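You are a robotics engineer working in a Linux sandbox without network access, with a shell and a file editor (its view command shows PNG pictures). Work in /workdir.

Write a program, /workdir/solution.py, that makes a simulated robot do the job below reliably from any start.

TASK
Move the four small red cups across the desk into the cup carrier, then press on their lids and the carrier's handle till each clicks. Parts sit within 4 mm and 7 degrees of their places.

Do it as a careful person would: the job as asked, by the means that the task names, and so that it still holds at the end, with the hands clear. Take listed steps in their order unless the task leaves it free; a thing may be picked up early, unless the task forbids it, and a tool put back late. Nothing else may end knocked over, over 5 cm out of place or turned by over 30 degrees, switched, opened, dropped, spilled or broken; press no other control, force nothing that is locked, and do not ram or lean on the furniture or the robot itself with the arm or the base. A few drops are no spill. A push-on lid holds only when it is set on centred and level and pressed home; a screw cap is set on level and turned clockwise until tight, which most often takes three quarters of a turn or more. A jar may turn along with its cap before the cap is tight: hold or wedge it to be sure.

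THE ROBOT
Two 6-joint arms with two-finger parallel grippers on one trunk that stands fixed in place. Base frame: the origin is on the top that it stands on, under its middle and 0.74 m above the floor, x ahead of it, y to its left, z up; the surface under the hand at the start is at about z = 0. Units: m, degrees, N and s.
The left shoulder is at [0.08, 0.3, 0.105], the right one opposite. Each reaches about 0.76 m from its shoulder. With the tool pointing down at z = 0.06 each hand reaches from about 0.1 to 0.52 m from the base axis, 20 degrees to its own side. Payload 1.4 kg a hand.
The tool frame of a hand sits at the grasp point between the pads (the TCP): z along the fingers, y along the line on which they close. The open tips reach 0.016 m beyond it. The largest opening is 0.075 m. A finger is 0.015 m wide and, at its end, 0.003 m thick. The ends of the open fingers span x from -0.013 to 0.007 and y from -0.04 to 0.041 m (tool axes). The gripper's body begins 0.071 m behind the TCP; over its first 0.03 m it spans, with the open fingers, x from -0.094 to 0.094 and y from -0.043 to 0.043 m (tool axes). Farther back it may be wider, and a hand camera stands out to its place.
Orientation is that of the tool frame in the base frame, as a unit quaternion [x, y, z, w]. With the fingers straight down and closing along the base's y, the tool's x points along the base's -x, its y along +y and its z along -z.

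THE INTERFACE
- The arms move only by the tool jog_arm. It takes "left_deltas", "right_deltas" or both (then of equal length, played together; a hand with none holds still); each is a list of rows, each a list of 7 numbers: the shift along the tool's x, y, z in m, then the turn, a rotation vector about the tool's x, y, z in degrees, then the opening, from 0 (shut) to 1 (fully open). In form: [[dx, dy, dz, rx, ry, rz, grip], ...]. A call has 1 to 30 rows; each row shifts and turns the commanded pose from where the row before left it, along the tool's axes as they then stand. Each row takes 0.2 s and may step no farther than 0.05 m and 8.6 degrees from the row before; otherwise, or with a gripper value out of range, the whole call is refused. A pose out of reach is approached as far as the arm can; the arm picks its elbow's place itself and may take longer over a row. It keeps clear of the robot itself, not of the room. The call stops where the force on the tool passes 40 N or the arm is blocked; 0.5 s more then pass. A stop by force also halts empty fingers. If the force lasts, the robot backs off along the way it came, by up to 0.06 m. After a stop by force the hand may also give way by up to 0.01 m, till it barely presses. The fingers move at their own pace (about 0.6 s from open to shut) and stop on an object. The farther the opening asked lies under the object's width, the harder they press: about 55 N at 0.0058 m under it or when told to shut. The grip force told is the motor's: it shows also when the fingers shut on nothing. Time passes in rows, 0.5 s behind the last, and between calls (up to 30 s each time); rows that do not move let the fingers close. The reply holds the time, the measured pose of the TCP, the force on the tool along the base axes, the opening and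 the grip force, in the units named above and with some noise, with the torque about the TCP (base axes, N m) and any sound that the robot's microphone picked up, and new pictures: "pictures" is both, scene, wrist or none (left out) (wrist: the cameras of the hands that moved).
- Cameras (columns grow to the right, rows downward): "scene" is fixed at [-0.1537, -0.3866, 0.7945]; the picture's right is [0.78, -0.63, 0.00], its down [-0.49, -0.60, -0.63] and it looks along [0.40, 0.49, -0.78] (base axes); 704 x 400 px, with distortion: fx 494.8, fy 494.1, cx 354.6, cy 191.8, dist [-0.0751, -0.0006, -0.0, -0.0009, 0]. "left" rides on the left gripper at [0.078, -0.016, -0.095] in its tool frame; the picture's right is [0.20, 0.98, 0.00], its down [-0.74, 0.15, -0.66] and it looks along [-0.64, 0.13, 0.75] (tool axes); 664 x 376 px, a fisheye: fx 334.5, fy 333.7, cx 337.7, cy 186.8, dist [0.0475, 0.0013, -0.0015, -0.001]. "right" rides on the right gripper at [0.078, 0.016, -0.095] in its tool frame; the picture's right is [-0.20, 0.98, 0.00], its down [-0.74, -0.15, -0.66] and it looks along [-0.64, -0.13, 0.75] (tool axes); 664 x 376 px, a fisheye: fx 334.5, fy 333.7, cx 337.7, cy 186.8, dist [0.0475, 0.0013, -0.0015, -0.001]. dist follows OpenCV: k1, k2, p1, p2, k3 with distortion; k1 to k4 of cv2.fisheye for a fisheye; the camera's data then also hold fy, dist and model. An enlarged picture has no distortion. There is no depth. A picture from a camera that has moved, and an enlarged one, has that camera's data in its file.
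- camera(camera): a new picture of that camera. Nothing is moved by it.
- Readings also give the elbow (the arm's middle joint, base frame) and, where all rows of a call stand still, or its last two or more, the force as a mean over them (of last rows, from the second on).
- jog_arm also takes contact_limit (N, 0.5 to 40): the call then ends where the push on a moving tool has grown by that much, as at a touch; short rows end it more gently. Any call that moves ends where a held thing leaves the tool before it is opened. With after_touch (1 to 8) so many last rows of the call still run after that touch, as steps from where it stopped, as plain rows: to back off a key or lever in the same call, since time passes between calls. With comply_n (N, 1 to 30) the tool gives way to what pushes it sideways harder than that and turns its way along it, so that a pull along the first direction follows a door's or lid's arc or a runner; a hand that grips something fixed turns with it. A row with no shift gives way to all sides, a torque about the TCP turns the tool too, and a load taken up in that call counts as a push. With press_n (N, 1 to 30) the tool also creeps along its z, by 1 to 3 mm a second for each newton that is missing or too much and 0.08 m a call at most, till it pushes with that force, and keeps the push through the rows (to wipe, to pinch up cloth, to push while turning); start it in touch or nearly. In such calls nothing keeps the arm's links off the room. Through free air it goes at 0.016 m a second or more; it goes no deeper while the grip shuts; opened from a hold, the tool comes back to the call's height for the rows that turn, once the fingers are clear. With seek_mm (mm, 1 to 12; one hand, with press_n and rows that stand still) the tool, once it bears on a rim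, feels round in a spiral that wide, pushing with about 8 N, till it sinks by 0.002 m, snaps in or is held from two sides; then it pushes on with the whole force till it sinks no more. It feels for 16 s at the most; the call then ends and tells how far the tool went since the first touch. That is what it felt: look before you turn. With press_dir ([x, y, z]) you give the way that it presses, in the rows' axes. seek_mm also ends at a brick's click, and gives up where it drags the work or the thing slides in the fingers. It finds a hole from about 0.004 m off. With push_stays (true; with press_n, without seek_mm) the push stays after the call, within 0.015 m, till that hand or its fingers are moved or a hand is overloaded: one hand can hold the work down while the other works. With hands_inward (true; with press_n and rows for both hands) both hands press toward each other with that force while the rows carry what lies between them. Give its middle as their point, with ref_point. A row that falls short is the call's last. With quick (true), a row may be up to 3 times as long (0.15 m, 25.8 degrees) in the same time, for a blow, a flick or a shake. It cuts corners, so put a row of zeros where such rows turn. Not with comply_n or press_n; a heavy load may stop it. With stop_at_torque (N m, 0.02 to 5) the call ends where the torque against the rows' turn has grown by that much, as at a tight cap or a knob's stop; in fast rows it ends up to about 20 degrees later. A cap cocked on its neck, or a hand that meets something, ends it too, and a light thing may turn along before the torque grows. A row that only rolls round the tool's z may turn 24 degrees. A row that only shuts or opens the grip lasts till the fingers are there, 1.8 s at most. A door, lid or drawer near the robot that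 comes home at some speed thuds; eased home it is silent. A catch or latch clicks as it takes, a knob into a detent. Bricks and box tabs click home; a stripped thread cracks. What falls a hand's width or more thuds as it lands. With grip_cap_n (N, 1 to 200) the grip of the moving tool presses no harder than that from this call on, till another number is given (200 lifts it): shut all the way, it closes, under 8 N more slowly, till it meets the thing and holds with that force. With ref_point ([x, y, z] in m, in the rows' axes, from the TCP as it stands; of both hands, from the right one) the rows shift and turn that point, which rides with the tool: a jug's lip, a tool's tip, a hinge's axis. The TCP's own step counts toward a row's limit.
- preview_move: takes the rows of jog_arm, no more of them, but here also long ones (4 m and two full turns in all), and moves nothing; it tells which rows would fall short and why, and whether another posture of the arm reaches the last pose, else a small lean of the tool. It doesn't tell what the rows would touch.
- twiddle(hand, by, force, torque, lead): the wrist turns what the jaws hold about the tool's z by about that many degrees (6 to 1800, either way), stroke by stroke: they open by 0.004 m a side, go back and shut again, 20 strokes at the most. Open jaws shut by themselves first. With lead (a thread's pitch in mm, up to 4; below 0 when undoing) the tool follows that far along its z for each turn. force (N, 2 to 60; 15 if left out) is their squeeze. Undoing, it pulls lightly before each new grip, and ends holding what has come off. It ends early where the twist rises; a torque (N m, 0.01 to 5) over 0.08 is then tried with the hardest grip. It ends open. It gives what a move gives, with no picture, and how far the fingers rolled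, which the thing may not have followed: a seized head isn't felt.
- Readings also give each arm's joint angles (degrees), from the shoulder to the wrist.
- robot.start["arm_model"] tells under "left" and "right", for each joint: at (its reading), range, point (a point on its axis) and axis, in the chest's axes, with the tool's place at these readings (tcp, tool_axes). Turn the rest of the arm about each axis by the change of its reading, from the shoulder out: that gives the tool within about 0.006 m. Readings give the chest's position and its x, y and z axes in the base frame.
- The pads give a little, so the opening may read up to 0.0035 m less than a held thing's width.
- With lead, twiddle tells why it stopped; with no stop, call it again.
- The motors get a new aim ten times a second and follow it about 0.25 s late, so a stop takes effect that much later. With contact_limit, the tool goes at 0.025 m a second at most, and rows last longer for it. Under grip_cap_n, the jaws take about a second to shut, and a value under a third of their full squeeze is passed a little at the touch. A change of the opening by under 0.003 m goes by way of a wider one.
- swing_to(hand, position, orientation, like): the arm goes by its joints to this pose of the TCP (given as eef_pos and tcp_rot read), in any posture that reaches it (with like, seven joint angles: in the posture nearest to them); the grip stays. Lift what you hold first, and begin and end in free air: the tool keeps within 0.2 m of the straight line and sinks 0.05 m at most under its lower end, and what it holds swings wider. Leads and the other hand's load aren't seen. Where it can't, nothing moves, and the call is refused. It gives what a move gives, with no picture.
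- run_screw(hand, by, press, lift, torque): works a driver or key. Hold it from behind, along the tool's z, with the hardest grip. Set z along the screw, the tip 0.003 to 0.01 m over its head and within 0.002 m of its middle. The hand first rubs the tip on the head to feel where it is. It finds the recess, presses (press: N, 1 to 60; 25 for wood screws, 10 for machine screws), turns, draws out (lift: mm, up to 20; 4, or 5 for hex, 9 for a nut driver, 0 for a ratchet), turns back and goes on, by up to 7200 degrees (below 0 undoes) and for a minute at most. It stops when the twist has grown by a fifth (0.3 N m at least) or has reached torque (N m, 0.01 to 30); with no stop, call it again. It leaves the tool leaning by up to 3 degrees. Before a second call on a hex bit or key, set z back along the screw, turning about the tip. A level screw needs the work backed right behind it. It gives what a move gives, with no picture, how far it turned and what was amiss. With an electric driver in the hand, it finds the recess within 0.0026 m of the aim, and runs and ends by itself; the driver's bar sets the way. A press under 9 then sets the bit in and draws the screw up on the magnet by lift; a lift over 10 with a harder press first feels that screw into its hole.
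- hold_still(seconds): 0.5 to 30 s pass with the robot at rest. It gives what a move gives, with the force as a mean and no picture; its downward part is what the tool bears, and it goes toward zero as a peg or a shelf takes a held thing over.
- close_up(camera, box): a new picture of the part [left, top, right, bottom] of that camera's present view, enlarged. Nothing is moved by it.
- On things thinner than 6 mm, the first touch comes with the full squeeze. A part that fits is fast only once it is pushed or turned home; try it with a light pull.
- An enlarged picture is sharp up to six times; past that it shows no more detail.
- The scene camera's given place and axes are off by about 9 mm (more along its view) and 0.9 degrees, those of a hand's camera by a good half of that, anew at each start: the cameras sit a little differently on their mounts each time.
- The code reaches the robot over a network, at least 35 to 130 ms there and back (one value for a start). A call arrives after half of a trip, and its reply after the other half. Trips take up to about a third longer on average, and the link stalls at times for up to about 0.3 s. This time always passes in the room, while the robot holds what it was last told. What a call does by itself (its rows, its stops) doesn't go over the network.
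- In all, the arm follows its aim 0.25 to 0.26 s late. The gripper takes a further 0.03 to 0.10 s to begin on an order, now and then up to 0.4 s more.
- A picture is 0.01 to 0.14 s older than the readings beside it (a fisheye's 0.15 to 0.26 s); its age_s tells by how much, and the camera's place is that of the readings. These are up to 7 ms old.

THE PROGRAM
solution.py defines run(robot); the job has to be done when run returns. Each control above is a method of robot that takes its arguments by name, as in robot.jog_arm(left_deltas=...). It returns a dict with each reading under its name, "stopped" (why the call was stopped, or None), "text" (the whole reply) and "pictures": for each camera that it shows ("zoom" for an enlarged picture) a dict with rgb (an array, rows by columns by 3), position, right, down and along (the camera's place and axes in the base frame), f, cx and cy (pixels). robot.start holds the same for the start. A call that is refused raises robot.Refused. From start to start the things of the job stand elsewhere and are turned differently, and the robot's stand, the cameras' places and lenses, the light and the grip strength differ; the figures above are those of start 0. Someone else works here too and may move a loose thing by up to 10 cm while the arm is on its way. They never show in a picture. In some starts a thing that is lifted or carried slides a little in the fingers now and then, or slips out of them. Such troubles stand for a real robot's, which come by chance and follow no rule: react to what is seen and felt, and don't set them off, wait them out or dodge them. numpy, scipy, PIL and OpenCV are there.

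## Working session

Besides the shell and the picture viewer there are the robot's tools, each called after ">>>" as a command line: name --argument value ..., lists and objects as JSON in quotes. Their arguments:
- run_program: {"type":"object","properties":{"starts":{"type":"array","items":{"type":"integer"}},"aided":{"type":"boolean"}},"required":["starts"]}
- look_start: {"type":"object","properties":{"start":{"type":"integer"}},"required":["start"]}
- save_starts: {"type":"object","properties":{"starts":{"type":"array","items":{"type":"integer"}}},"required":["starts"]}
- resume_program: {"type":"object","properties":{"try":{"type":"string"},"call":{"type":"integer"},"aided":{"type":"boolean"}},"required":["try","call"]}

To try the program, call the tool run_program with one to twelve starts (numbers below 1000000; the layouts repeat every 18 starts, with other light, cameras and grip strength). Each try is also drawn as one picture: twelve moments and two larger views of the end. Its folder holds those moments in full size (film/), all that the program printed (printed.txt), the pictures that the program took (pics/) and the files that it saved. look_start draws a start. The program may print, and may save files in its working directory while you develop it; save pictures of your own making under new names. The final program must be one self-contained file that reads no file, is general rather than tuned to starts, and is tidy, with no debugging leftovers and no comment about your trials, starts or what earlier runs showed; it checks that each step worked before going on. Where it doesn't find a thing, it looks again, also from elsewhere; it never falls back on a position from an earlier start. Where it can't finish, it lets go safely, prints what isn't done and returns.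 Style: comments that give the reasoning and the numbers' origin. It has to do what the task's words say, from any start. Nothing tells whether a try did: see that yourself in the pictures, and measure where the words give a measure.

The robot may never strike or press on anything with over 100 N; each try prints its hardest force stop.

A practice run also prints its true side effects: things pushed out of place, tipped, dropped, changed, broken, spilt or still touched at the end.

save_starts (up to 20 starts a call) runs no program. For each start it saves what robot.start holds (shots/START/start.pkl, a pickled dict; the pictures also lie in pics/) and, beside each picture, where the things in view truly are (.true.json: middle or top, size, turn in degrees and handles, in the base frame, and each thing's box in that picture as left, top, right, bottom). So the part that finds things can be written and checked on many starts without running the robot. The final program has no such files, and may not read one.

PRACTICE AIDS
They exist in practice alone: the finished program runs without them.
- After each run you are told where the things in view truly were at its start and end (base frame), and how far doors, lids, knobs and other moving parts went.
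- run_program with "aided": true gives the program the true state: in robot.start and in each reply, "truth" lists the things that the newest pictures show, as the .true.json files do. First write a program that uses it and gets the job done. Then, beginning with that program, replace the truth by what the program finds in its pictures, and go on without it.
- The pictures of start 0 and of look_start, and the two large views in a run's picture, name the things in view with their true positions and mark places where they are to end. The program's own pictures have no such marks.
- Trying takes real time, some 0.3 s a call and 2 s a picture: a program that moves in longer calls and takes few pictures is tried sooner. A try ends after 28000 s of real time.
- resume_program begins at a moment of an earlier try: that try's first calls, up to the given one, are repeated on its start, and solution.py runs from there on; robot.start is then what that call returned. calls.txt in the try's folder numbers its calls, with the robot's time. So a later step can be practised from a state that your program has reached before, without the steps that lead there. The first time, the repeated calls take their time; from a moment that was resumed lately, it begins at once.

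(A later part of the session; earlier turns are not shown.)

>>> run_program --starts '[234,252,227,225,228,230,231,232,233,217,218,224]'

```text
start 234: the program ran to its end; ended at 541 s after 311 calls; force stops 0; side effects: none; picture: runs/032_start234/film.png
truly, at the start (base frame, m): small red cup middle [0.364, 0.329, 0.048], turned -179.0 degrees; small red cup middle [0.433, 0.228, 0.048], turned -141.0 degrees; small red cup middle [0.24, 0.342, 0.048], turned 104.0 degrees; small red cup middle [0.184, 0.234, 0.048], turned -112.0 degrees; small black lid middle [0.421, -0.169, 0.018], turned -93.0 degrees; small black lid middle [0.342, -0.135, 0.018], turned -178.0 degrees; small black lid middle [0.225, -0.103, 0.018], turned -90.0 degrees; small black lid middle [0.14, -0.166, 0.014], turned -106.0 degrees; carrier handle middle [0.415, 0.045, 0.071], turned -90.0 degrees; display module middle [0.38, -0.305, 0.022], turned -90.0 degrees; encoder knob middle [0.38, -0.38, 0.028], turned -90.0 degrees; driver module middle [0.31, -0.281, 0.024], turned -90.0 degrees; driver module middle [0.31, -0.334, 0.024], turned -90.0 degrees; driver module middle [0.31, -0.387, 0.024], turned -90.0 degrees; plug-in relay middle [0.24, -0.3, 0.033], turned -90.0 degrees; plug-in relay middle [0.24, -0.375, 0.033], turned -90.0 degrees
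truly, at the end (base frame, m): small red cup middle [0.319, 0.088, 0.051], turned 137.0 degrees; small red cup middle [0.232, 0.088, 0.051], turned 176.0 degrees; small red cup middle [0.318, 0.002, 0.051], turned 27.0 degrees; small red cup middle [0.232, 0.002, 0.051], turned -177.0 degrees; small black lid middle [0.232, 0.002, 0.092], turned -52.0 degrees; small black lid middle [0.232, 0.088, 0.092], turned 174.0 degrees; small black lid middle [0.319, 0.088, 0.092], turned -56.0 degrees; small black lid middle [0.318, 0.002, 0.092], turned -55.0 degrees; carrier handle middle [0.275, 0.045, 0.088], turned -91.0 degrees; plug-in relay middle [0.24, -0.375, 0.033], turned -90.0 degrees; driver module middle [0.31, -0.387, 0.024], turned -90.0 degrees; plug-in relay middle [0.24, -0.3, 0.033], turned -90.0 degrees; driver module middle [0.31, -0.334, 0.024], turned -90.0 degrees; encoder knob middle [0.38, -0.38, 0.028], turned -90.0 degrees; driver module middle [0.31, -0.281, 0.024], turned -90.0 degrees; display module middle [0.38, -0.305, 0.022], turned -90.0 degrees
Trying again: a lid is not where it was.
Done: the four cups are in the carrier, and their lids and the handle have clicked home.

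start 252: the program ran to its end; ended at 545 s after 294 calls; force stops 0; side effects: none; picture: runs/032_start252/film.png
truly, at the start (base frame, m): small red cup middle [0.364, 0.329, 0.048], turned -179.0 degrees; small red cup middle [0.433, 0.228, 0.048], turned -141.0 degrees; small red cup middle [0.24, 0.342, 0.048], turned 104.0 degrees; small red cup middle [0.184, 0.234, 0.048], turned -112.0 degrees; small black lid middle [0.421, -0.169, 0.018], turned -93.0 degrees; small black lid middle [0.342, -0.135, 0.018], turned -178.0 degrees; small black lid middle [0.225, -0.103, 0.018], turned -90.0 degrees; small black lid middle [0.14, -0.166, 0.014], turned -106.0 degrees; carrier handle middle [0.415, 0.045, 0.071], turned -90.0 degrees; display module middle [0.38, -0.305, 0.022], turned -90.0 degrees; encoder knob middle [0.38, -0.38, 0.028], turned -90.0 degrees; driver module middle [0.31, -0.281, 0.024], turned -90.0 degrees; driver module middle [0.31, -0.334, 0.024], turned -90.0 degrees; driver module middle [0.31, -0.387, 0.024], turned -90.0 degrees; plug-in relay middle [0.24, -0.3, 0.033], turned -90.0 degrees; plug-in relay middle [0.24, -0.375, 0.033], turned -90.0 degrees
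truly, at the end (base frame, m): small red cup middle [0.232, 0.002, 0.051], turned 113.0 degrees; small red cup middle [0.232, 0.088, 0.051], turned 179.0 degrees; small red cup middle [0.318, 0.002, 0.051], turned 27.0 degrees; small red cup middle [0.318, 0.088, 0.051], turned -149.0 degrees; small black lid middle [0.232, 0.002, 0.092], turned -51.0 degrees; small black lid middle [0.232, 0.088, 0.092], turned -173.0 degrees; small black lid middle [0.318, 0.088, 0.092], turned -61.0 degrees; small black lid middle [0.318, 0.002, 0.092], turned -172.0 degrees; carrier handle middle [0.275, 0.045, 0.088], turned -90.0 degrees; plug-in relay middle [0.24, -0.375, 0.033], turned -90.0 degrees; driver module middle [0.31, -0.387, 0.024], turned -90.0 degrees; plug-in relay middle [0.24, -0.3, 0.033], turned -90.0 degrees; driver module middle [0.31, -0.334, 0.024], turned -90.0 degrees; encoder knob middle [0.38, -0.38, 0.028], turned -90.0 degrees; driver module middle [0.31, -0.281, 0.024], turned -90.0 degrees; display module middle [0.38, -0.305, 0.022], turned -90.0 degrees
Trying again: a lid is not where it was.
Done: the four cups are in the carrier, and their lids and the handle have clicked home.

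start 227: the program ran to its end; ended at 469 s after 279 calls; force stops 0; side effects: none; picture: runs/032_start227/film.png
truly, at the start (base frame, m): small red cup middle [0.491, 0.328, 0.048], turned -64.0 degrees; small red cup middle [0.438, 0.192, 0.048], turned -120.0 degrees; small red cup middle [0.339, 0.238, 0.048], turned 99.0 degrees; small red cup middle [0.241, 0.271, 0.048], turned 177.0 degrees; small black lid middle [0.492, -0.196, 0.018], turned 5.0 degrees; small black lid middle [0.379, -0.184, 0.018], turned -5.0 degrees; small black lid middle [0.275, -0.103, 0.018], turned -90.0 degrees; carrier handle middle [0.465, 0.045, 0.071], turned -90.0 degrees; display module middle [0.43, -0.305, 0.022], turned -90.0 degrees; driver module middle [0.36, -0.281, 0.024], turned -90.0 degrees; driver module middle [0.36, -0.334, 0.024], turned -90.0 degrees; encoder knob middle [0.43, -0.38, 0.028], turned -90.0 degrees; plug-in relay middle [0.29, -0.3, 0.033], turned -90.0 degrees; driver module middle [0.36, -0.387, 0.024], turned -90.0 degrees; plug-in relay middle [0.29, -0.375, 0.033], turned -90.0 degrees; cup practice board middle [0.36, 0.06, 0.015], turned -90.0 degrees
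truly, at the end (base frame, m): small red cup middle [0.283, 0.088, 0.051], turned -112.0 degrees; small red cup middle [0.282, 0.002, 0.051], turned -157.0 degrees; small red cup middle [0.368, 0.088, 0.051], turned 75.0 degrees; small red cup middle [0.368, 0.002, 0.051], turned 135.0 degrees; small black lid middle [0.368, 0.002, 0.092], turned -58.0 degrees; small black lid middle [0.282, 0.002, 0.092], turned 14.0 degrees; small black lid middle [0.368, 0.088, 0.092], turned -62.0 degrees; small black lid middle [0.283, 0.088, 0.092], turned -63.0 degrees; carrier handle middle [0.325, 0.045, 0.088], turned -91.0 degrees; plug-in relay middle [0.29, -0.375, 0.033], turned -90.0 degrees; plug-in relay middle [0.29, -0.3, 0.033], turned -90.0 degrees; driver module middle [0.36, -0.387, 0.024], turned -90.0 degrees; driver module middle [0.36, -0.334, 0.024], turned -90.0 degrees; driver module middle [0.36, -0.281, 0.024], turned -90.0 degrees; encoder knob middle [0.43, -0.38, 0.028], turned -90.0 degrees; display module middle [0.43, -0.305, 0.022], turned -90.0 degrees
Done: the four cups are in the carrier, and their lids and the handle have clicked home.

start 225: the program ran to its end; ended at 516 s after 291 calls; force stops 0; side effects: none; picture: runs/032_start225/film.png
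truly, at the start (base frame, m): small red cup middle [0.497, 0.367, 0.048], turned -100.0 degrees; small red cup middle [0.438, 0.242, 0.048], turned -120.0 degrees; small red cup middle [0.328, 0.374, 0.048], turned -54.0 degrees; small red cup middle [0.241, 0.269, 0.048], turned 89.0 degrees; small black lid middle [0.39, -0.05, 0.018], turned -90.0 degrees; small black lid middle [0.435, -0.139, 0.018], turned -17.0 degrees; small black lid middle [0.275, -0.053, 0.018], turned -90.0 degrees; small black lid middle [0.121, -0.119, 0.008], turned -150.0 degrees; carrier handle middle [0.465, 0.095, 0.071], turned -90.0 degrees; driver module middle [0.36, -0.284, 0.024], turned -90.0 degrees; encoder knob middle [0.43, -0.33, 0.028], turned -90.0 degrees; display module middle [0.43, -0.255, 0.022], turned -90.0 degrees; driver module middle [0.36, -0.337, 0.024], turned -90.0 degrees; driver module middle [0.36, -0.231, 0.024], turned -90.0 degrees; plug-in relay middle [0.29, -0.325, 0.033], turned -90.0 degrees; plug-in relay middle [0.29, -0.25, 0.033], turned -90.0 degrees
truly, at the end (base frame, m): small red cup middle [0.283, 0.138, 0.051], turned -145.0 degrees; small red cup middle [0.282, 0.052, 0.051], turned -159.0 degrees; small red cup middle [0.369, 0.138, 0.051], turned -94.0 degrees; small red cup middle [0.369, 0.052, 0.051], turned 38.0 degrees; small black lid middle [0.283, 0.138, 0.092], turned -138.0 degrees; small black lid middle [0.282, 0.052, 0.092], turned 19.0 degrees; small black lid middle [0.369, 0.138, 0.092], turned -63.0 degrees; small black lid middle [0.369, 0.052, 0.092], turned 156.0 degrees; carrier handle middle [0.325, 0.095, 0.088], turned -90.0 degrees; plug-in relay middle [0.29, -0.325, 0.033], turned -90.0 degrees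; driver module middle [0.36, -0.337, 0.024], turned -90.0 degrees; plug-in relay middle [0.29, -0.25, 0.033], turned -90.0 degrees; driver module middle [0.36, -0.284, 0.024], turned -90.0 degrees; controller main board middle [0.35, -0.505, 0.027], turned -90.0 degrees; controller kit board middle [0.36, -0.505, 0.01], turned -90.0 degrees; encoder knob middle [0.43, -0.33, 0.028], turned -90.0 degrees
Trying again: a lid is not where it was.
Done: the four cups are in the carrier, and their lids and the handle have clicked home.

start 228: the program ran to its end; ended at 497 s after 287 calls; force stops 0; side effects: none; picture: runs/032_start228/film.png
truly, at the start (base frame, m): small red cup middle [0.484, 0.334, 0.048], turned -88.0 degrees; small red cup middle [0.45, 0.247, 0.048], turned 123.0 degrees; small red cup middle [0.283, 0.334, 0.048], turned 5.0 degrees; small red cup middle [0.354, 0.245, 0.048], turned -8.0 degrees; small black lid middle [0.39, -0.1, 0.018], turned -90.0 degrees; small black lid middle [0.45, -0.186, 0.018], turned 18.0 degrees; small black lid middle [0.3, -0.171, 0.018], turned -81.0 degrees; small black lid middle [0.191, -0.127, 0.014], turned -74.0 degrees; carrier handle middle [0.465, 0.045, 0.071], turned -90.0 degrees; display module middle [0.43, -0.305, 0.022], turned -90.0 degrees; driver module middle [0.36, -0.281, 0.024], turned -90.0 degrees; driver module middle [0.36, -0.334, 0.024], turned -90.0 degrees; encoder knob middle [0.43, -0.38, 0.028], turned -90.0 degrees; plug-in relay middle [0.29, -0.3, 0.033], turned -90.0 degrees; driver module middle [0.36, -0.387, 0.024], turned -90.0 degrees; plug-in relay middle [0.29, -0.375, 0.033], turned -90.0 degrees
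truly, at the end (base frame, m): small red cup middle [0.282, 0.088, 0.051], turned -139.0 degrees; small red cup middle [0.282, 0.002, 0.051], turned 78.0 degrees; small red cup middle [0.368, 0.003, 0.051], turned -50.0 degrees; small red cup middle [0.368, 0.088, 0.051], turned -32.0 degrees; small black lid middle [0.368, 0.003, 0.092], turned -106.0 degrees; small black lid middle [0.282, 0.002, 0.092], turned 85.0 degrees; small black lid middle [0.282, 0.088, 0.092], turned -37.0 degrees; small black lid middle [0.368, 0.088, 0.092], turned -94.0 degrees; carrier handle middle [0.325, 0.045, 0.088], turned -90.0 degrees; plug-in relay middle [0.29, -0.375, 0.033], turned -90.0 degrees; plug-in relay middle [0.29, -0.3, 0.033], turned -90.0 degrees; driver module middle [0.36, -0.387, 0.024], turned -90.0 degrees; driver module middle [0.36, -0.334, 0.024], turned -90.0 degrees; driver module middle [0.36, -0.281, 0.024], turned -90.0 degrees; controller main board middle [0.35, -0.555, 0.027], turned -90.0 degrees; display module middle [0.43, -0.305, 0.022], turned -90.0 degrees
Done: the four cups are in the carrier, and their lids and the handle have clicked home.

start 230: the program ran to its end; ended at 481 s after 286 calls; force stops 0; side effects: none; picture: runs/032_start230/film.png
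truly, at the start (base frame, m): small red cup middle [0.446, 0.32, 0.048], turned -31.0 degrees; small red cup middle [0.22, 0.311, 0.048], turned -136.0 degrees; small red cup middle [0.338, 0.332, 0.048], turned -28.0 degrees; small red cup middle [0.334, 0.246, 0.048], turned -95.0 degrees; small black lid middle [0.469, -0.072, 0.018], turned -91.0 degrees; small black lid middle [0.382, -0.076, 0.018], turned -90.0 degrees; small black lid middle [0.161, -0.136, 0.008], turned 100.0 degrees; small black lid middle [0.268, -0.146, 0.018], turned -90.0 degrees; carrier handle middle [0.465, 0.095, 0.071], turned -90.0 degrees; driver module middle [0.36, -0.284, 0.024], turned -90.0 degrees; encoder knob middle [0.43, -0.33, 0.028], turned -90.0 degrees; display module middle [0.43, -0.255, 0.022], turned -90.0 degrees; driver module middle [0.36, -0.337, 0.024], turned -90.0 degrees; driver module middle [0.36, -0.231, 0.024], turned -90.0 degrees; plug-in relay middle [0.29, -0.325, 0.033], turned -90.0 degrees; plug-in relay middle [0.29, -0.25, 0.033], turned -90.0 degrees
truly, at the end (base frame, m): small red cup middle [0.283, 0.138, 0.051], turned -68.0 degrees; small red cup middle [0.368, 0.052, 0.051], turned 152.0 degrees; small red cup middle [0.369, 0.138, 0.051], turned -93.0 degrees; small red cup middle [0.282, 0.052, 0.051], turned -131.0 degrees; small black lid middle [0.282, 0.052, 0.092], turned -47.0 degrees; small black lid middle [0.368, 0.052, 0.092], turned -80.0 degrees; small black lid middle [0.369, 0.138, 0.092], turned 148.0 degrees; small black lid middle [0.283, 0.138, 0.092], turned -61.0 degrees; carrier handle middle [0.325, 0.095, 0.088], turned -90.0 degrees; plug-in relay middle [0.29, -0.325, 0.033], turned -90.0 degrees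; driver module middle [0.36, -0.337, 0.024], turned -90.0 degrees; plug-in relay middle [0.29, -0.25, 0.033], turned -90.0 degrees; driver module middle [0.36, -0.284, 0.024], turned -90.0 degrees; controller main board middle [0.35, -0.505, 0.027], turned -90.0 degrees; controller kit board middle [0.36, -0.505, 0.01], turned -90.0 degrees; encoder knob middle [0.43, -0.33, 0.028], turned -90.0 degrees
Done: the four cups are in the carrier, and their lids and the handle have clicked home.

start 231: the program ran to its end; ended at 454 s after 286 calls; force stops 0; side effects: none; picture: runs/032_start231/film.png
truly, at the start (base frame, m): small red cup middle [0.414, 0.401, 0.048], turned -124.0 degrees; small red cup middle [0.438, 0.292, 0.048], turned -120.0 degrees; small red cup middle [0.29, 0.397, 0.048], turned 179.0 degrees; small red cup middle [0.274, 0.305, 0.048], turned 172.0 degrees; small black lid middle [0.39, 0.0, 0.018], turned -90.0 degrees; small black lid middle [0.413, -0.104, 0.018], turned 94.0 degrees; small black lid middle [0.192, -0.023, 0.014], turned 99.0 degrees; small black lid middle [0.302, -0.087, 0.018], turned -109.0 degrees; carrier handle middle [0.465, 0.145, 0.071], turned -90.0 degrees; encoder knob middle [0.43, -0.28, 0.028], turned -90.0 degrees; driver module middle [0.36, -0.287, 0.024], turned -90.0 degrees; driver module middle [0.36, -0.234, 0.024], turned -90.0 degrees; display module middle [0.43, -0.205, 0.022], turned -90.0 degrees; plug-in relay middle [0.29, -0.275, 0.033], turned -90.0 degrees; driver module middle [0.36, -0.181, 0.024], turned -90.0 degrees; plug-in relay middle [0.29, -0.2, 0.033], turned -90.0 degrees
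truly, at the end (base frame, m): small red cup middle [0.282, 0.102, 0.051], turned 171.0 degrees; small red cup middle [0.283, 0.188, 0.051], turned -148.0 degrees; small red cup middle [0.369, 0.187, 0.051], turned 133.0 degrees; small red cup middle [0.368, 0.102, 0.051], turned 135.0 degrees; small black lid middle [0.283, 0.188, 0.092], turned -89.0 degrees; small black lid middle [0.282, 0.102, 0.092], turned 115.0 degrees; small black lid middle [0.368, 0.102, 0.092], turned 57.0 degrees; small black lid middle [0.369, 0.187, 0.092], turned -70.0 degrees; carrier handle middle [0.325, 0.145, 0.088], turned -90.0 degrees; plug-in relay middle [0.29, -0.275, 0.033], turned -90.0 degrees; controller main board middle [0.35, -0.455, 0.027], turned -90.0 degrees; controller kit board middle [0.36, -0.455, 0.01], turned -90.0 degrees; driver module middle [0.36, -0.287, 0.024], turned -90.0 degrees; plug-in relay middle [0.29, -0.2, 0.033], turned -90.0 degrees; driver module middle [0.36, -0.234, 0.024], turned -90.0 degrees; encoder knob middle [0.43, -0.28, 0.028], turned -90.0 degrees
Trying again: a cup is not where it was.
Done: the four cups are in the carrier, and their lids and the handle have clicked home.

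start 232: the program ran to its end; ended at 682 s after 324 calls; force stops 0; side effects: none; picture: runs/032_start232/film.png
truly, at the start (base frame, m): small red cup middle [0.399, 0.481, 0.048], turned -165.0 degrees; small red cup middle [0.388, 0.392, 0.048], turned -120.0 degrees; small red cup middle [0.318, 0.481, 0.048], turned -102.0 degrees; small red cup middle [0.173, 0.478, 0.048], turned 173.0 degrees; small black lid middle [0.325, 0.064, 0.018], turned 103.0 degrees; small black lid middle [0.429, 0.037, 0.018], turned 179.0 degrees; small black lid middle [0.228, 0.018, 0.018], turned -100.0 degrees; small black lid middle [0.022, 0.125, 0.008], turned 124.0 degrees; carrier handle middle [0.411, 0.245, 0.072], turned -90.0 degrees; encoder knob middle [0.38, -0.18, 0.028], turned -90.0 degrees; controller main board middle [0.3, -0.355, 0.027], turned -90.0 degrees; controller kit board middle [0.31, -0.355, 0.01], turned -90.0 degrees; cup leaflet middle [0.582, 0.26, 0.133], turned -90.0 degrees; driver module middle [0.31, -0.187, 0.024], turned -90.0 degrees; cup practice board middle [0.31, 0.26, 0.015], turned -90.0 degrees; cup carrier middle [0.275, 0.245, 0.029], turned -90.0 degrees
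truly, at the end (base frame, m): small red cup middle [0.233, 0.202, 0.051], turned 141.0 degrees; small red cup middle [0.233, 0.288, 0.051], turned -126.0 degrees; small red cup middle [0.319, 0.288, 0.051], turned -140.0 degrees; small red cup middle [0.319, 0.202, 0.051], turned 96.0 degrees; small black lid middle [0.233, 0.288, 0.092], turned 155.0 degrees; small black lid middle [0.319, 0.202, 0.092], turned -149.0 degrees; small black lid middle [0.319, 0.288, 0.092], turned -44.0 degrees; small black lid middle [0.233, 0.202, 0.092], turned 107.0 degrees; carrier handle middle [0.276, 0.245, 0.088], turned -90.0 degrees; controller main board middle [0.3, -0.355, 0.027], turned -90.0 degrees; controller kit board middle [0.31, -0.355, 0.01], turned -90.0 degrees; cup carrier middle [0.276, 0.245, 0.029], turned -90.0 degrees; cup practice board middle [0.31, 0.26, 0.015], turned -90.0 degrees; plug-in relay middle [0.24, -0.175, 0.033], turned -90.0 degrees; driver module middle [0.31, -0.187, 0.024], turned -90.0 degrees; encoder knob middle [0.38, -0.18, 0.028], turned -90.0 degrees
Trying again: the handle did not go home.
Done: the four cups are in the carrier, and their lids and the handle have clicked home.

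start 233: the program ran to its end; ended at 422 s after 279 calls; force stops 0; side effects: none; picture: runs/032_start233/film.png
truly, at the start (base frame, m): small red cup middle [0.455, 0.324, 0.048], turned 178.0 degrees; small red cup middle [0.489, 0.239, 0.048], turned 78.0 degrees; small red cup middle [0.279, 0.34, 0.048], turned 132.0 degrees; small red cup middle [0.334, 0.246, 0.048], turned -95.0 degrees; small black lid middle [0.39, -0.05, 0.018], turned -90.0 degrees; small black lid middle [0.338, -0.145, 0.018], turned -15.0 degrees; small black lid middle [0.275, -0.053, 0.018], turned -90.0 degrees; small black lid middle [0.137, -0.1, 0.008], turned -103.0 degrees; carrier handle middle [0.465, 0.095, 0.071], turned -90.0 degrees; encoder knob middle [0.43, -0.33, 0.028], turned -90.0 degrees; driver module middle [0.36, -0.284, 0.024], turned -90.0 degrees; display module middle [0.43, -0.255, 0.022], turned -90.0 degrees; driver module middle [0.36, -0.337, 0.024], turned -90.0 degrees; driver module middle [0.36, -0.231, 0.024], turned -90.0 degrees; plug-in relay middle [0.29, -0.325, 0.033], turned -90.0 degrees; plug-in relay middle [0.29, -0.25, 0.033], turned -90.0 degrees
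truly, at the end (base frame, m): small red cup middle [0.282, 0.051, 0.051], turned 128.0 degrees; small red cup middle [0.282, 0.138, 0.051], turned 51.0 degrees; small red cup middle [0.369, 0.051, 0.051], turned 84.0 degrees; small red cup middle [0.369, 0.138, 0.051], turned -116.0 degrees; small black lid middle [0.369, 0.051, 0.092], turned -94.0 degrees; small black lid middle [0.282, 0.051, 0.092], turned -5.0 degrees; small black lid middle [0.369, 0.138, 0.092], turned -59.0 degrees; small black lid middle [0.282, 0.138, 0.092], turned -60.0 degrees; carrier handle middle [0.325, 0.095, 0.088], turned -90.0 degrees; plug-in relay middle [0.29, -0.325, 0.033], turned -90.0 degrees; driver module middle [0.36, -0.337, 0.024], turned -90.0 degrees; plug-in relay middle [0.29, -0.25, 0.033], turned -90.0 degrees; driver module middle [0.36, -0.284, 0.024], turned -90.0 degrees; controller main board middle [0.35, -0.505, 0.027], turned -90.0 degrees; controller kit board middle [0.36, -0.505, 0.01], turned -90.0 degrees; encoder knob middle [0.43, -0.33, 0.028], turned -90.0 degrees
Done: the four cups are in the carrier, and their lids and the handle have clicked home.

start 217: the program ran to its end; ended at 538 s after 325 calls; force stops 0; side effects: none; picture: runs/032_start217/film.png
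truly, at the start (base frame, m): small red cup middle [0.483, 0.39, 0.048], turned 53.0 degrees; small red cup middle [0.314, 0.326, 0.048], turned -1.0 degrees; small red cup middle [0.235, 0.315, 0.048], turned -154.0 degrees; small red cup middle [0.315, 0.256, 0.048], turned 180.0 degrees; small black lid middle [0.39, -0.05, 0.018], turned -90.0 degrees; small black lid middle [0.437, -0.14, 0.018], turned -132.0 degrees; small black lid middle [0.275, -0.053, 0.018], turned -90.0 degrees; small black lid middle [0.268, -0.146, 0.018], turned -90.0 degrees; carrier handle middle [0.465, 0.095, 0.071], turned -90.0 degrees; encoder knob middle [0.43, -0.33, 0.028], turned -90.0 degrees; driver module middle [0.36, -0.284, 0.024], turned -90.0 degrees; display module middle [0.43, -0.255, 0.022], turned -90.0 degrees; driver module middle [0.36, -0.337, 0.024], turned -90.0 degrees; driver module middle [0.36, -0.231, 0.024], turned -90.0 degrees; plug-in relay middle [0.29, -0.325, 0.033], turned -90.0 degrees; plug-in relay middle [0.29, -0.25, 0.033], turned -90.0 degrees
truly, at the end (base frame, m): small red cup middle [0.369, 0.137, 0.051], turned 13.0 degrees; small red cup middle [0.283, 0.137, 0.051], turned -43.0 degrees; small red cup middle [0.369, 0.051, 0.051], turned 149.0 degrees; small red cup middle [0.283, 0.051, 0.051], turned -175.0 degrees; small black lid middle [0.369, 0.051, 0.092], turned -97.0 degrees; small black lid middle [0.283, 0.051, 0.092], turned -127.0 degrees; small black lid middle [0.369, 0.137, 0.092], turned -58.0 degrees; small black lid middle [0.283, 0.137, 0.092], turned -62.0 degrees; carrier handle middle [0.325, 0.094, 0.088], turned -90.0 degrees; plug-in relay middle [0.29, -0.325, 0.033], turned -90.0 degrees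; driver module middle [0.36, -0.337, 0.024], turned -90.0 degrees; plug-in relay middle [0.29, -0.25, 0.033], turned -90.0 degrees; driver module middle [0.36, -0.284, 0.024], turned -90.0 degrees; controller main board middle [0.35, -0.505, 0.027], turned -90.0 degrees; controller kit board middle [0.36, -0.505, 0.01], turned -90.0 degrees; encoder knob middle [0.43, -0.33, 0.028], turned -90.0 degrees
Trying again: the handle did not go home.
Trying again: the handle did not go home.
Done: the four cups are in the carrier, and their lids and the handle have clicked home.

start 218: the program ran to its end; ended at 524 s after 303 calls; force stops 0; side effects: none; picture: runs/032_start218/film.png
truly, at the start (base frame, m): small red cup middle [0.23, 0.302, 0.048], turned 142.0 degrees; small red cup middle [0.438, 0.242, 0.048], turned -120.0 degrees; small red cup middle [0.498, 0.38, 0.048], turned 60.0 degrees; small red cup middle [0.334, 0.246, 0.048], turned -95.0 degrees; small black lid middle [0.445, -0.131, 0.018], turned -56.0 degrees; small black lid middle [0.123, 0.027, 0.008], turned -56.0 degrees; small black lid middle [0.275, -0.053, 0.018], turned -90.0 degrees; small black lid middle [0.268, -0.146, 0.018], turned -90.0 degrees; carrier handle middle [0.465, 0.095, 0.071], turned -90.0 degrees; driver module middle [0.36, -0.284, 0.024], turned -90.0 degrees; encoder knob middle [0.43, -0.33, 0.028], turned -90.0 degrees; display module middle [0.43, -0.255, 0.022], turned -90.0 degrees; driver module middle [0.36, -0.337, 0.024], turned -90.0 degrees; driver module middle [0.36, -0.231, 0.024], turned -90.0 degrees; plug-in relay middle [0.29, -0.325, 0.033], turned -90.0 degrees; plug-in relay middle [0.29, -0.25, 0.033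], turned -90.0 degrees
truly, at the end (base frame, m): small red cup middle [0.368, 0.052, 0.051], turned 134.0 degrees; small red cup middle [0.282, 0.052, 0.051], turned -157.0 degrees; small red cup middle [0.282, 0.138, 0.051], turned 15.0 degrees; small red cup middle [0.369, 0.138, 0.051], turned -111.0 degrees; small black lid middle [0.282, 0.052, 0.092], turned -37.0 degrees; small black lid middle [0.368, 0.052, 0.092], turned -48.0 degrees; small black lid middle [0.369, 0.138, 0.092], turned -58.0 degrees; small black lid middle [0.282, 0.138, 0.092], turned -61.0 degrees; carrier handle middle [0.325, 0.095, 0.088], turned -90.0 degrees; plug-in relay middle [0.29, -0.325, 0.033], turned -90.0 degrees; driver module middle [0.36, -0.337, 0.024], turned -90.0 degrees; plug-in relay middle [0.29, -0.25, 0.033], turned -90.0 degrees; driver module middle [0.36, -0.284, 0.024], turned -90.0 degrees; controller main board middle [0.35, -0.505, 0.027], turned -90.0 degrees; controller kit board middle [0.36, -0.505, 0.01], turned -90.0 degrees; encoder knob middle [0.43, -0.33, 0.028], turned -90.0 degrees
Trying again: the lid did not go home.
Done: the four cups are in the carrier, and their lids and the handle have clicked home.

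start 224: the program ran to its end; ended at 500 s after 284 calls; force stops 0; side effects: none; picture: runs/032_start224/film.png
truly, at the start (base frame, m): small red cup middle [0.423, 0.297, 0.048], turned 116.0 degrees; small red cup middle [0.369, 0.211, 0.048], turned 76.0 degrees; small red cup middle [0.248, 0.323, 0.048], turned -149.0 degrees; small red cup middle [0.161, 0.207, 0.048], turned -68.0 degrees; small black lid middle [0.34, -0.1, 0.018], turned -90.0 degrees; small black lid middle [0.261, -0.21, 0.018], turned -176.0 degrees; small black lid middle [0.172, -0.156, 0.018], turned -109.0 degrees; small black lid middle [0.439, -0.038, 0.018], turned -91.0 degrees; carrier handle middle [0.415, 0.045, 0.071], turned -90.0 degrees; display module middle [0.38, -0.305, 0.022], turned -90.0 degrees; encoder knob middle [0.38, -0.38, 0.028], turned -90.0 degrees; driver module middle [0.31, -0.281, 0.024], turned -90.0 degrees; driver module middle [0.31, -0.334, 0.024], turned -90.0 degrees; driver module middle [0.31, -0.387, 0.024], turned -90.0 degrees; plug-in relay middle [0.24, -0.3, 0.033], turned -90.0 degrees; plug-in relay middle [0.24, -0.375, 0.033], turned -90.0 degrees
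truly, at the end (base frame, m): small red cup middle [0.233, 0.088, 0.051], turned 70.0 degrees; small red cup middle [0.318, 0.088, 0.051], turned 53.0 degrees; small red cup middle [0.318, 0.002, 0.051], turned 155.0 degrees; small red cup middle [0.233, 0.002, 0.051], turned -113.0 degrees; small black lid middle [0.233, 0.002, 0.092], turned -124.0 degrees; small black lid middle [0.233, 0.088, 0.092], turned -158.0 degrees; small black lid middle [0.318, 0.088, 0.092], turned -73.0 degrees; small black lid middle [0.318, 0.002, 0.092], turned -83.0 degrees; carrier handle middle [0.275, 0.045, 0.088], turned -90.0 degrees; plug-in relay middle [0.24, -0.375, 0.033], turned -90.0 degrees; driver module middle [0.31, -0.387, 0.024], turned -90.0 degrees; plug-in relay middle [0.24, -0.3, 0.033], turned -90.0 degrees; driver module middle [0.31, -0.334, 0.024], turned -90.0 degrees; encoder knob middle [0.38, -0.38, 0.028], turned -90.0 degrees; driver module middle [0.31, -0.281, 0.024], turned -90.0 degrees; display module middle [0.38, -0.305, 0.022], turned -90.0 degrees
Done: the four cups are in the carrier, and their lids and the handle have clicked home.
```

```bash
cd /workdir/dev; cp /workdir/solution.py good_032_debug.py; cp -r src src_v8; for s in 234 252 225 231; do echo "== $s"; grep -B7 -A1 '!!' ../runs/032_start$s/log.txt | cut -c1-190; done; grep -c 'would fall short' ../runs/032_*/log.txt | grep -v ':0'; grep -h 'move<take n4' ../runs/032_start{234,252}/log.txt | cut -c1-100
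```

```text
== 234
   v181 fetch<work lid [225.9,-105.0,13.8] d [-0.1,0.1,0.1] tilt [-0.5,0.3] yaw 0.0 sup 0.99/0.81 seen 1.00 sd [0.2,0.3,0.5]
   v181 fetch<work lid [226.0,-105.2,13.5] d [0.0,-0.1,-0.1] tilt [-1.1,0.3] yaw -0.0 sup 1.00/0.83 seen 1.00 sd [0.2,0.3,0.5]
   v181 fetch<work lid [225.9,-105.0,13.7] d [-0.1,0.1,0.1] tilt [-0.8,0.6] yaw 0.1 sup 0.98/0.82 seen 1.00 sd [0.2,0.3,0.5]
   v181 fetch<work lid [226.0,-105.2,13.6] d [0.0,-0.0,-0.1] tilt [-0.8,0.0] yaw -0.1 sup 0.98/0.82 seen 1.00 sd [0.2,0.3,0.5]
#182 preview_move every row is in reach
#183 329.9 l move<go n5 [214.9,-115.3,76.7] F [-0.7,1.9,2.1] gap 74.8 0N  err [0.5,1.7,-1.8] rot [0.6,0.0,0.2]
   v184 follow<take lid [226.0,-105.1,13.6] d [0.0,0.0,0.0] tilt [-0.8,0.4] yaw -0.0 sup 0.00/0.00 seen 1.00 sd [6.0,6.0,4.0]
!! a lid is not where it was follow<take
#185 331.5 l recover<persist n4 [215.0,-115.2,76.5] F [-2.6,2.2,0.6] gap 74.8 0N 
== 252
   v166 fetch<work lid [144.7,-164.7,5.2] d [-0.0,-0.0,0.0] tilt [-0.1,-10.7] yaw 0.0 sup 0.97/0.68 seen 0.86 sd [0.2,0.2,0.4]
   v166 fetch<work lid [144.7,-164.7,5.1] d [-0.1,-0.0,-0.0] tilt [-0.3,-13.6] yaw -0.0 sup 0.99/0.67 seen 0.84 sd [0.2,0.2,0.4]
#167 preview_move every row is in reach
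#168 314.7 r move<go n20 [139.8,-167.6,61.2] F [0.7,-0.1,2.9] gap 75.1 0N  err [0.3,-0.5,-0.5] rot [0.0,0.2,0.8]
   v169 follow<take lid [146.8,-165.9,6.2] d [2.1,-1.2,1.1] tilt [0.3,-11.7] yaw 0.0 sup 0.96/0.79 seen 1.00 sd [0.3,0.1,0.3]
#170 316.4 r move<settle n4 [142.7,-168.2,42.1] F [-1.1,0.8,2.8] gap 75.1 0N  err [0.9,0.7,-0.6] rot [0.0,-0.2,-0.2]
   v171 follow<take lid [144.0,-163.5,1.4] d [-2.8,2.4,-4.8] tilt [0.3,-11.4] yaw 0.0 sup 0.09/0.07 seen 1.00 sd [1.5,0.3,1.0]
!! a lid is not where it was follow<take
#172 318.1 r recover<persist n4 [142.5,-168.3,41.7] F [-1.1,0.6,3.1] gap 75.1 0N 
== 225
   v199 fetch<work lid [277.8,-56.1,12.3] d [-0.0,0.1,0.1] tilt [-0.1,0.6] yaw 0.1 sup 0.98/0.83 seen 1.00 sd [0.3,0.3,0.5]
   v199 fetch<work lid [277.9,-56.2,12.2] d [0.0,-0.0,-0.1] tilt [-0.7,0.6] yaw -0.1 sup 0.98/0.83 seen 1.00 sd [0.3,0.3,0.5]
   v199 fetch<work lid [277.8,-56.1,12.3] d [-0.1,0.1,0.1] tilt [-0.3,0.9] yaw 0.0 sup 0.98/0.85 seen 1.00 sd [0.3,0.3,0.5]
   v199 fetch<work lid [277.9,-56.2,12.2] d [0.0,-0.0,-0.1] tilt [-0.4,0.3] yaw -0.1 sup 0.98/0.85 seen 1.00 sd [0.3,0.3,0.5]
#200 preview_move every row is in reach
#201 366.6 l move<go n5 [275.1,-56.7,70.5] F [-0.3,0.1,2.7] gap 74.9 0N  err [-1.4,-1.5,1.8] rot [-0.4,-0.3,0.2]
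   v202 follow<take lid [277.9,-56.2,12.3] d [0.0,0.0,0.0] tilt [-0.4,0.6] yaw -0.0 sup 0.00/0.00 seen 1.00 sd [6.0,6.0,4.0]
!! a lid is not where it was follow<take
#203 368.3 l recover<persist n4 [275.3,-56.9,70.4] F [-0.6,0.2,3.0] gap 74.9 0N 
== 231
#81 145.5 l move<go n14 [390.8,394.7,140.9] F [-7.2,-3.1,-3.8] gap 74.9 0N  err [-0.7,2.4,-0.9] rot [0.6,0.3,0.3]
   v82 find<note cup [415.1,401.6,10.7] d [-1.6,3.2,0.5] tilt [0.4,0.2] yaw 0.0 sup 0.92/0.76 seen 1.00 sd [0.3,0.2,0.4]
   v82 find<note cup [415.1,401.5,10.7] d [3.1,1.5,0.7] tilt [0.4,0.2] yaw 0.0 sup 0.92/0.77 seen 1.00 sd [0.3,0.2,0.3]
   v82 find<note cup [439.3,292.6,9.5] d [-0.7,0.6,-0.5] tilt [0.5,0.3] yaw 0.0 sup 0.88/0.75 seen 1.00 sd [0.3,0.2,0.4]
#83 preview_move every row is in reach
#84 148.8 l move<go n5 [414.3,393.3,126.6] F [7.4,2.5,2.2] gap 74.9 0N  err [2.5,-3.5,0.9] rot [-0.7,-0.2,-0.2]
   v85 follow<take cup [409.2,401.3,8.4] d [-5.9,-0.2,-2.4] tilt [0.3,-0.6] yaw -0.0 sup 0.10/0.04 seen 0.90 sd [3.2,2.0,2.4]
!! a cup is not where it was follow<take
#86 150.4 l recover<persist n4 [414.7,392.4,126.8] F [6.7,1.4,2.5] gap 74.9 0N 
../runs/032_start225/log.txt:3
../runs/032_start232/log.txt:1
../runs/032_start252/log.txt:1
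#200 369.3 r move<take n4 [141.0,-171.3,17.6] F [-0.3,-0.5,4.7] gap 74.8 0N  err [0.2,-1.9,0.3] rot 
#150 280.7 r move<take n4 [420.4,-172.0,25.8] F [1.9,2.6,7.8] gap 74.8 0N  err [-0.8,-0.2,5.7] rot [
#192 378.3 r move<take n4 [94.4,-129.6,17.5] F [1.8,-1.3,9.9] gap 74.8 0N  err [-0.1,-1.1,5.0] rot [
```

```bash
cd /workdir/runs; cat 0{2[3-6],29,30,32}_*/printed.txt | grep -v '^Done' | sed 's/\[.*//' | sort | uniq -c | sort -rn; ls -d 0{2[3-6],29,30,32}_* | wc -l
```

```text
     32 Trying again: a lid is not where it was.
     17 Trying again: the handle did not go home.
     14 Trying again: a cup is not where it was.
     11 Trying again: the left hand did not get where it was sent.
     11 Trying again: the cup did not go home.
      6 Trying again: the right hand cannot reach 
      6 Trying again: a lid is out of the right hand's reach.
      2 Trying again: the lid did not go home.
      2 Trying again: the left hand cannot reach 
      1 While withdrawing: the left hand did not get where it was sent.
      1 Trying again: the right hand did not get where it was sent.
      1 Trying again: the lid slipped out of the fingers.
      1 Trying again: the left hand has no way to 
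      1 Trying again: the cup slipped out of the fingers.
      1 Trying again: the carrier is not where it was.
      1 Not done, since the left hand did not get where it was sent. Not in place: handle.
      1 Not done, since a lid is not where it was. Not in place: lid, handle.
84
```

```bash
cd /workdir/dev; for r in 032_start217 032_start232 030_start211; do echo == $r; awk '/follow<take handle/{on=1} on' ../runs/$r/log.txt | grep -E 'enter|press|!!|inspect<align' | sed -E 's/ sd \[.*//; s/gap [0-9.]+ [0-9]+N//; s/ rot \[[^]]*\]//' | cut -c1-170 | awk '/inspect/{last=$0; next} {if(last)print last; last=""; print}'; done
```

```text
== 032_start217
   v277 inspect<align held1.000 [328.0,90.3,57.2] d [-0.0,0.3,0.3] tilt [-0.6,-0.2] yaw 89.9 sup 0.89/0.64 seen 0.65
#278 470.6 l move<enter n6 [326.1,100.9,123.9] F [2.3,-0.3,7.1]   err [2.0,-1.1,5.0] off [-2.2,-2.1,17.1]
#279 472.0 l move<enter n4 [325.7,100.6,124.0] F [6.7,-0.6,6.0]   err [2.0,-1.1,8.0] off [-2.3,-2.5,17.1]
#280 473.6 l move<enter n5 [325.7,100.5,123.4] F [2.1,1.6,11.4]   err [2.0,-1.2,10.5] off [-2.5,-2.7,16.5]
#281 475.5 l move<enter n6 [325.5,100.8,123.1] F [1.6,0.4,11.7]   err [1.7,-1.0,14.3] off [-2.5,-3.0,16.4]
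#282 477.3 l move<enter n6 [325.7,100.7,123.0] F [3.7,1.6,13.3]   err [1.9,-1.0,15.2] off [-2.6,-3.5,16.3]
!! the handle did not go home put<work
   v299 inspect<align held1.000 [327.3,90.2,54.5] d [0.0,0.1,0.2] tilt [-1.4,-0.0] yaw 90.3 sup 0.91/0.69 seen 0.65
#300 499.3 l move<enter n5 [320.0,101.5,123.8] F [1.2,0.5,7.3]   err [-4.1,0.2,5.1] off [-1.1,5.0,17.1]
!! the handle did not go home put<work
   v312 inspect<align held1.000 [327.6,86.5,54.7] d [-0.0,0.0,0.0] tilt [0.1,-0.2] yaw 90.1 sup 0.88/0.64 seen 0.65
#313 514.6 l move<enter n5 [323.7,102.0,122.6] F [4.8,-2.9,5.7]   err [0.2,2.9,4.0] off [0.7,-0.3,16.0]
#314 516.0 l move<enter n4 [323.0,101.3,121.7] F [4.3,-0.2,11.1]   err [0.2,2.8,6.2] off [0.6,-0.3,15.2]
#315 517.7 l move<enter n5 [323.5,101.4,111.7] F [1.1,-0.1,3.6]   err [0.6,2.7,-0.6] off [0.9,-0.2,5.4]
#316 519.1 l move<press n4 [323.4,101.3,107.1] F [2.7,0.8,5.1]   err [0.7,2.7,0.9] off [0.9,-0.2,0.9]
#317 520.3 l move<press n3 [323.2,102.0,105.8] F [3.9,0.4,9.5]   heard: snap err [0.2,3.1,7.3] off [0.9,-0.3,-0.7]
#318 521.3 l move<press n2 [323.3,102.2,106.0] F [2.6,0.6,6.3]   err [0.0,-0.0,0.0] off [0.9,-0.4,-0.6]
== 032_start232
   v300 inspect<align held1.000 [276.7,242.6,54.4] d [0.2,-1.4,0.4] tilt [-0.8,0.4] yaw 90.6 sup 0.94/0.75 seen 0.62
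#301 645.3 l move<enter n5 [273.3,243.0,121.5] F [2.2,2.3,8.4]   err [-2.2,-5.3,5.8] off [-6.2,2.2,17.8]
!! the handle did not go home put<work
   v310 inspect<align held1.000 [276.5,244.1,55.7] d [-0.1,0.0,-0.0] tilt [0.2,1.0] yaw 90.7 sup 0.94/0.70 seen 0.62
#311 657.9 l move<enter n6 [273.3,247.5,121.2] F [4.7,1.2,7.2]   err [-2.2,-0.5,5.2] off [0.0,1.5,17.1]
#312 659.3 l move<enter n4 [274.0,248.7,121.1] F [-1.0,-2.4,8.8]   err [-1.6,0.2,8.1] off [0.7,1.0,17.0]
#313 661.0 l move<enter n5 [274.1,248.7,120.9] F [0.9,-1.7,13.8]   err [-1.6,0.2,10.9] off [0.5,0.9,16.8]
#314 662.8 l move<enter n6 [274.9,246.7,105.1] F [1.9,-0.3,3.5]   err [-0.5,-1.5,-0.9] off [-1.7,0.7,1.1]
#315 663.8 l move<press n2 [275.3,247.2,104.9] F [2.0,-1.9,3.2]   err [-0.1,-1.5,0.8] off [-1.8,0.2,0.8]
#316 665.0 l move<press n3 [275.3,247.8,103.5] F [3.3,-1.8,10.3]   heard: snap err [-0.0,-0.8,7.4] off [-1.2,-0.3,-0.6]
#317 666.0 l move<press n2 [275.1,247.7,103.7] F [-2.5,-0.1,3.6]   err [-0.2,0.0,0.2] off [-1.2,-0.3,-0.4]
== 030_start211
   v253 inspect<align held1.000 [276.8,45.1,56.7] d [-0.0,-0.1,-0.2] tilt [0.3,0.3] yaw 89.6 sup 0.89/0.65 seen 0.60
#254 384.3 l move<enter n6 [281.0,49.4,127.0] F [4.7,-3.8,4.9]   err [0.8,-2.3,4.6] off [-2.9,-1.5,16.6]
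#255 385.7 l move<enter n4 [281.9,50.6,126.5] F [4.0,-4.5,6.2]   err [0.7,-2.1,7.1] off [-3.0,-1.6,16.2]
#256 387.3 l move<enter n5 [281.8,50.8,125.7] F [0.6,-1.9,9.6]   err [0.6,-2.0,9.5] off [-2.8,-1.4,15.5]
#257 389.2 l move<enter n6 [281.8,51.3,125.3] F [0.9,-1.7,11.9]   err [0.4,-1.6,12.9] off [-2.5,-1.0,15.0]
#258 391.0 l move<enter n6 [281.2,51.9,124.8] F [0.8,-2.8,12.3]   err [-0.2,-1.0,13.4] off [-2.1,-0.4,14.5]
!! the handle did not go home put<work
   v269 inspect<align held1.000 [277.0,45.9,57.1] d [-0.1,0.1,0.0] tilt [0.4,0.2] yaw 89.8 sup 0.89/0.63 seen 0.60
#270 406.5 l move<enter n6 [281.7,52.0,125.5] F [3.4,-5.0,5.2]   err [-0.2,-0.2,3.4] off [-0.3,-0.1,15.4]
#271 407.9 l move<enter n4 [281.4,51.2,120.7] F [0.1,-0.4,2.9]   err [-0.7,-1.0,2.0] off [-1.5,0.7,11.0]
#272 409.5 l move<press n5 [281.9,51.6,110.9] F [-0.7,-0.6,4.0]   err [-0.5,-1.1,1.1] off [-1.5,0.5,1.1]
#273 410.7 l move<press n3 [281.7,51.9,109.2] F [2.4,-2.3,9.0]   heard: snap err [-0.5,-0.6,7.1] off [-1.0,0.6,-0.9]
#274 411.7 l move<press n2 [281.3,51.6,109.4] F [-0.4,1.2,1.8]   err [-0.0,0.0,0.1] off [-1.0,0.6,-0.8]
```

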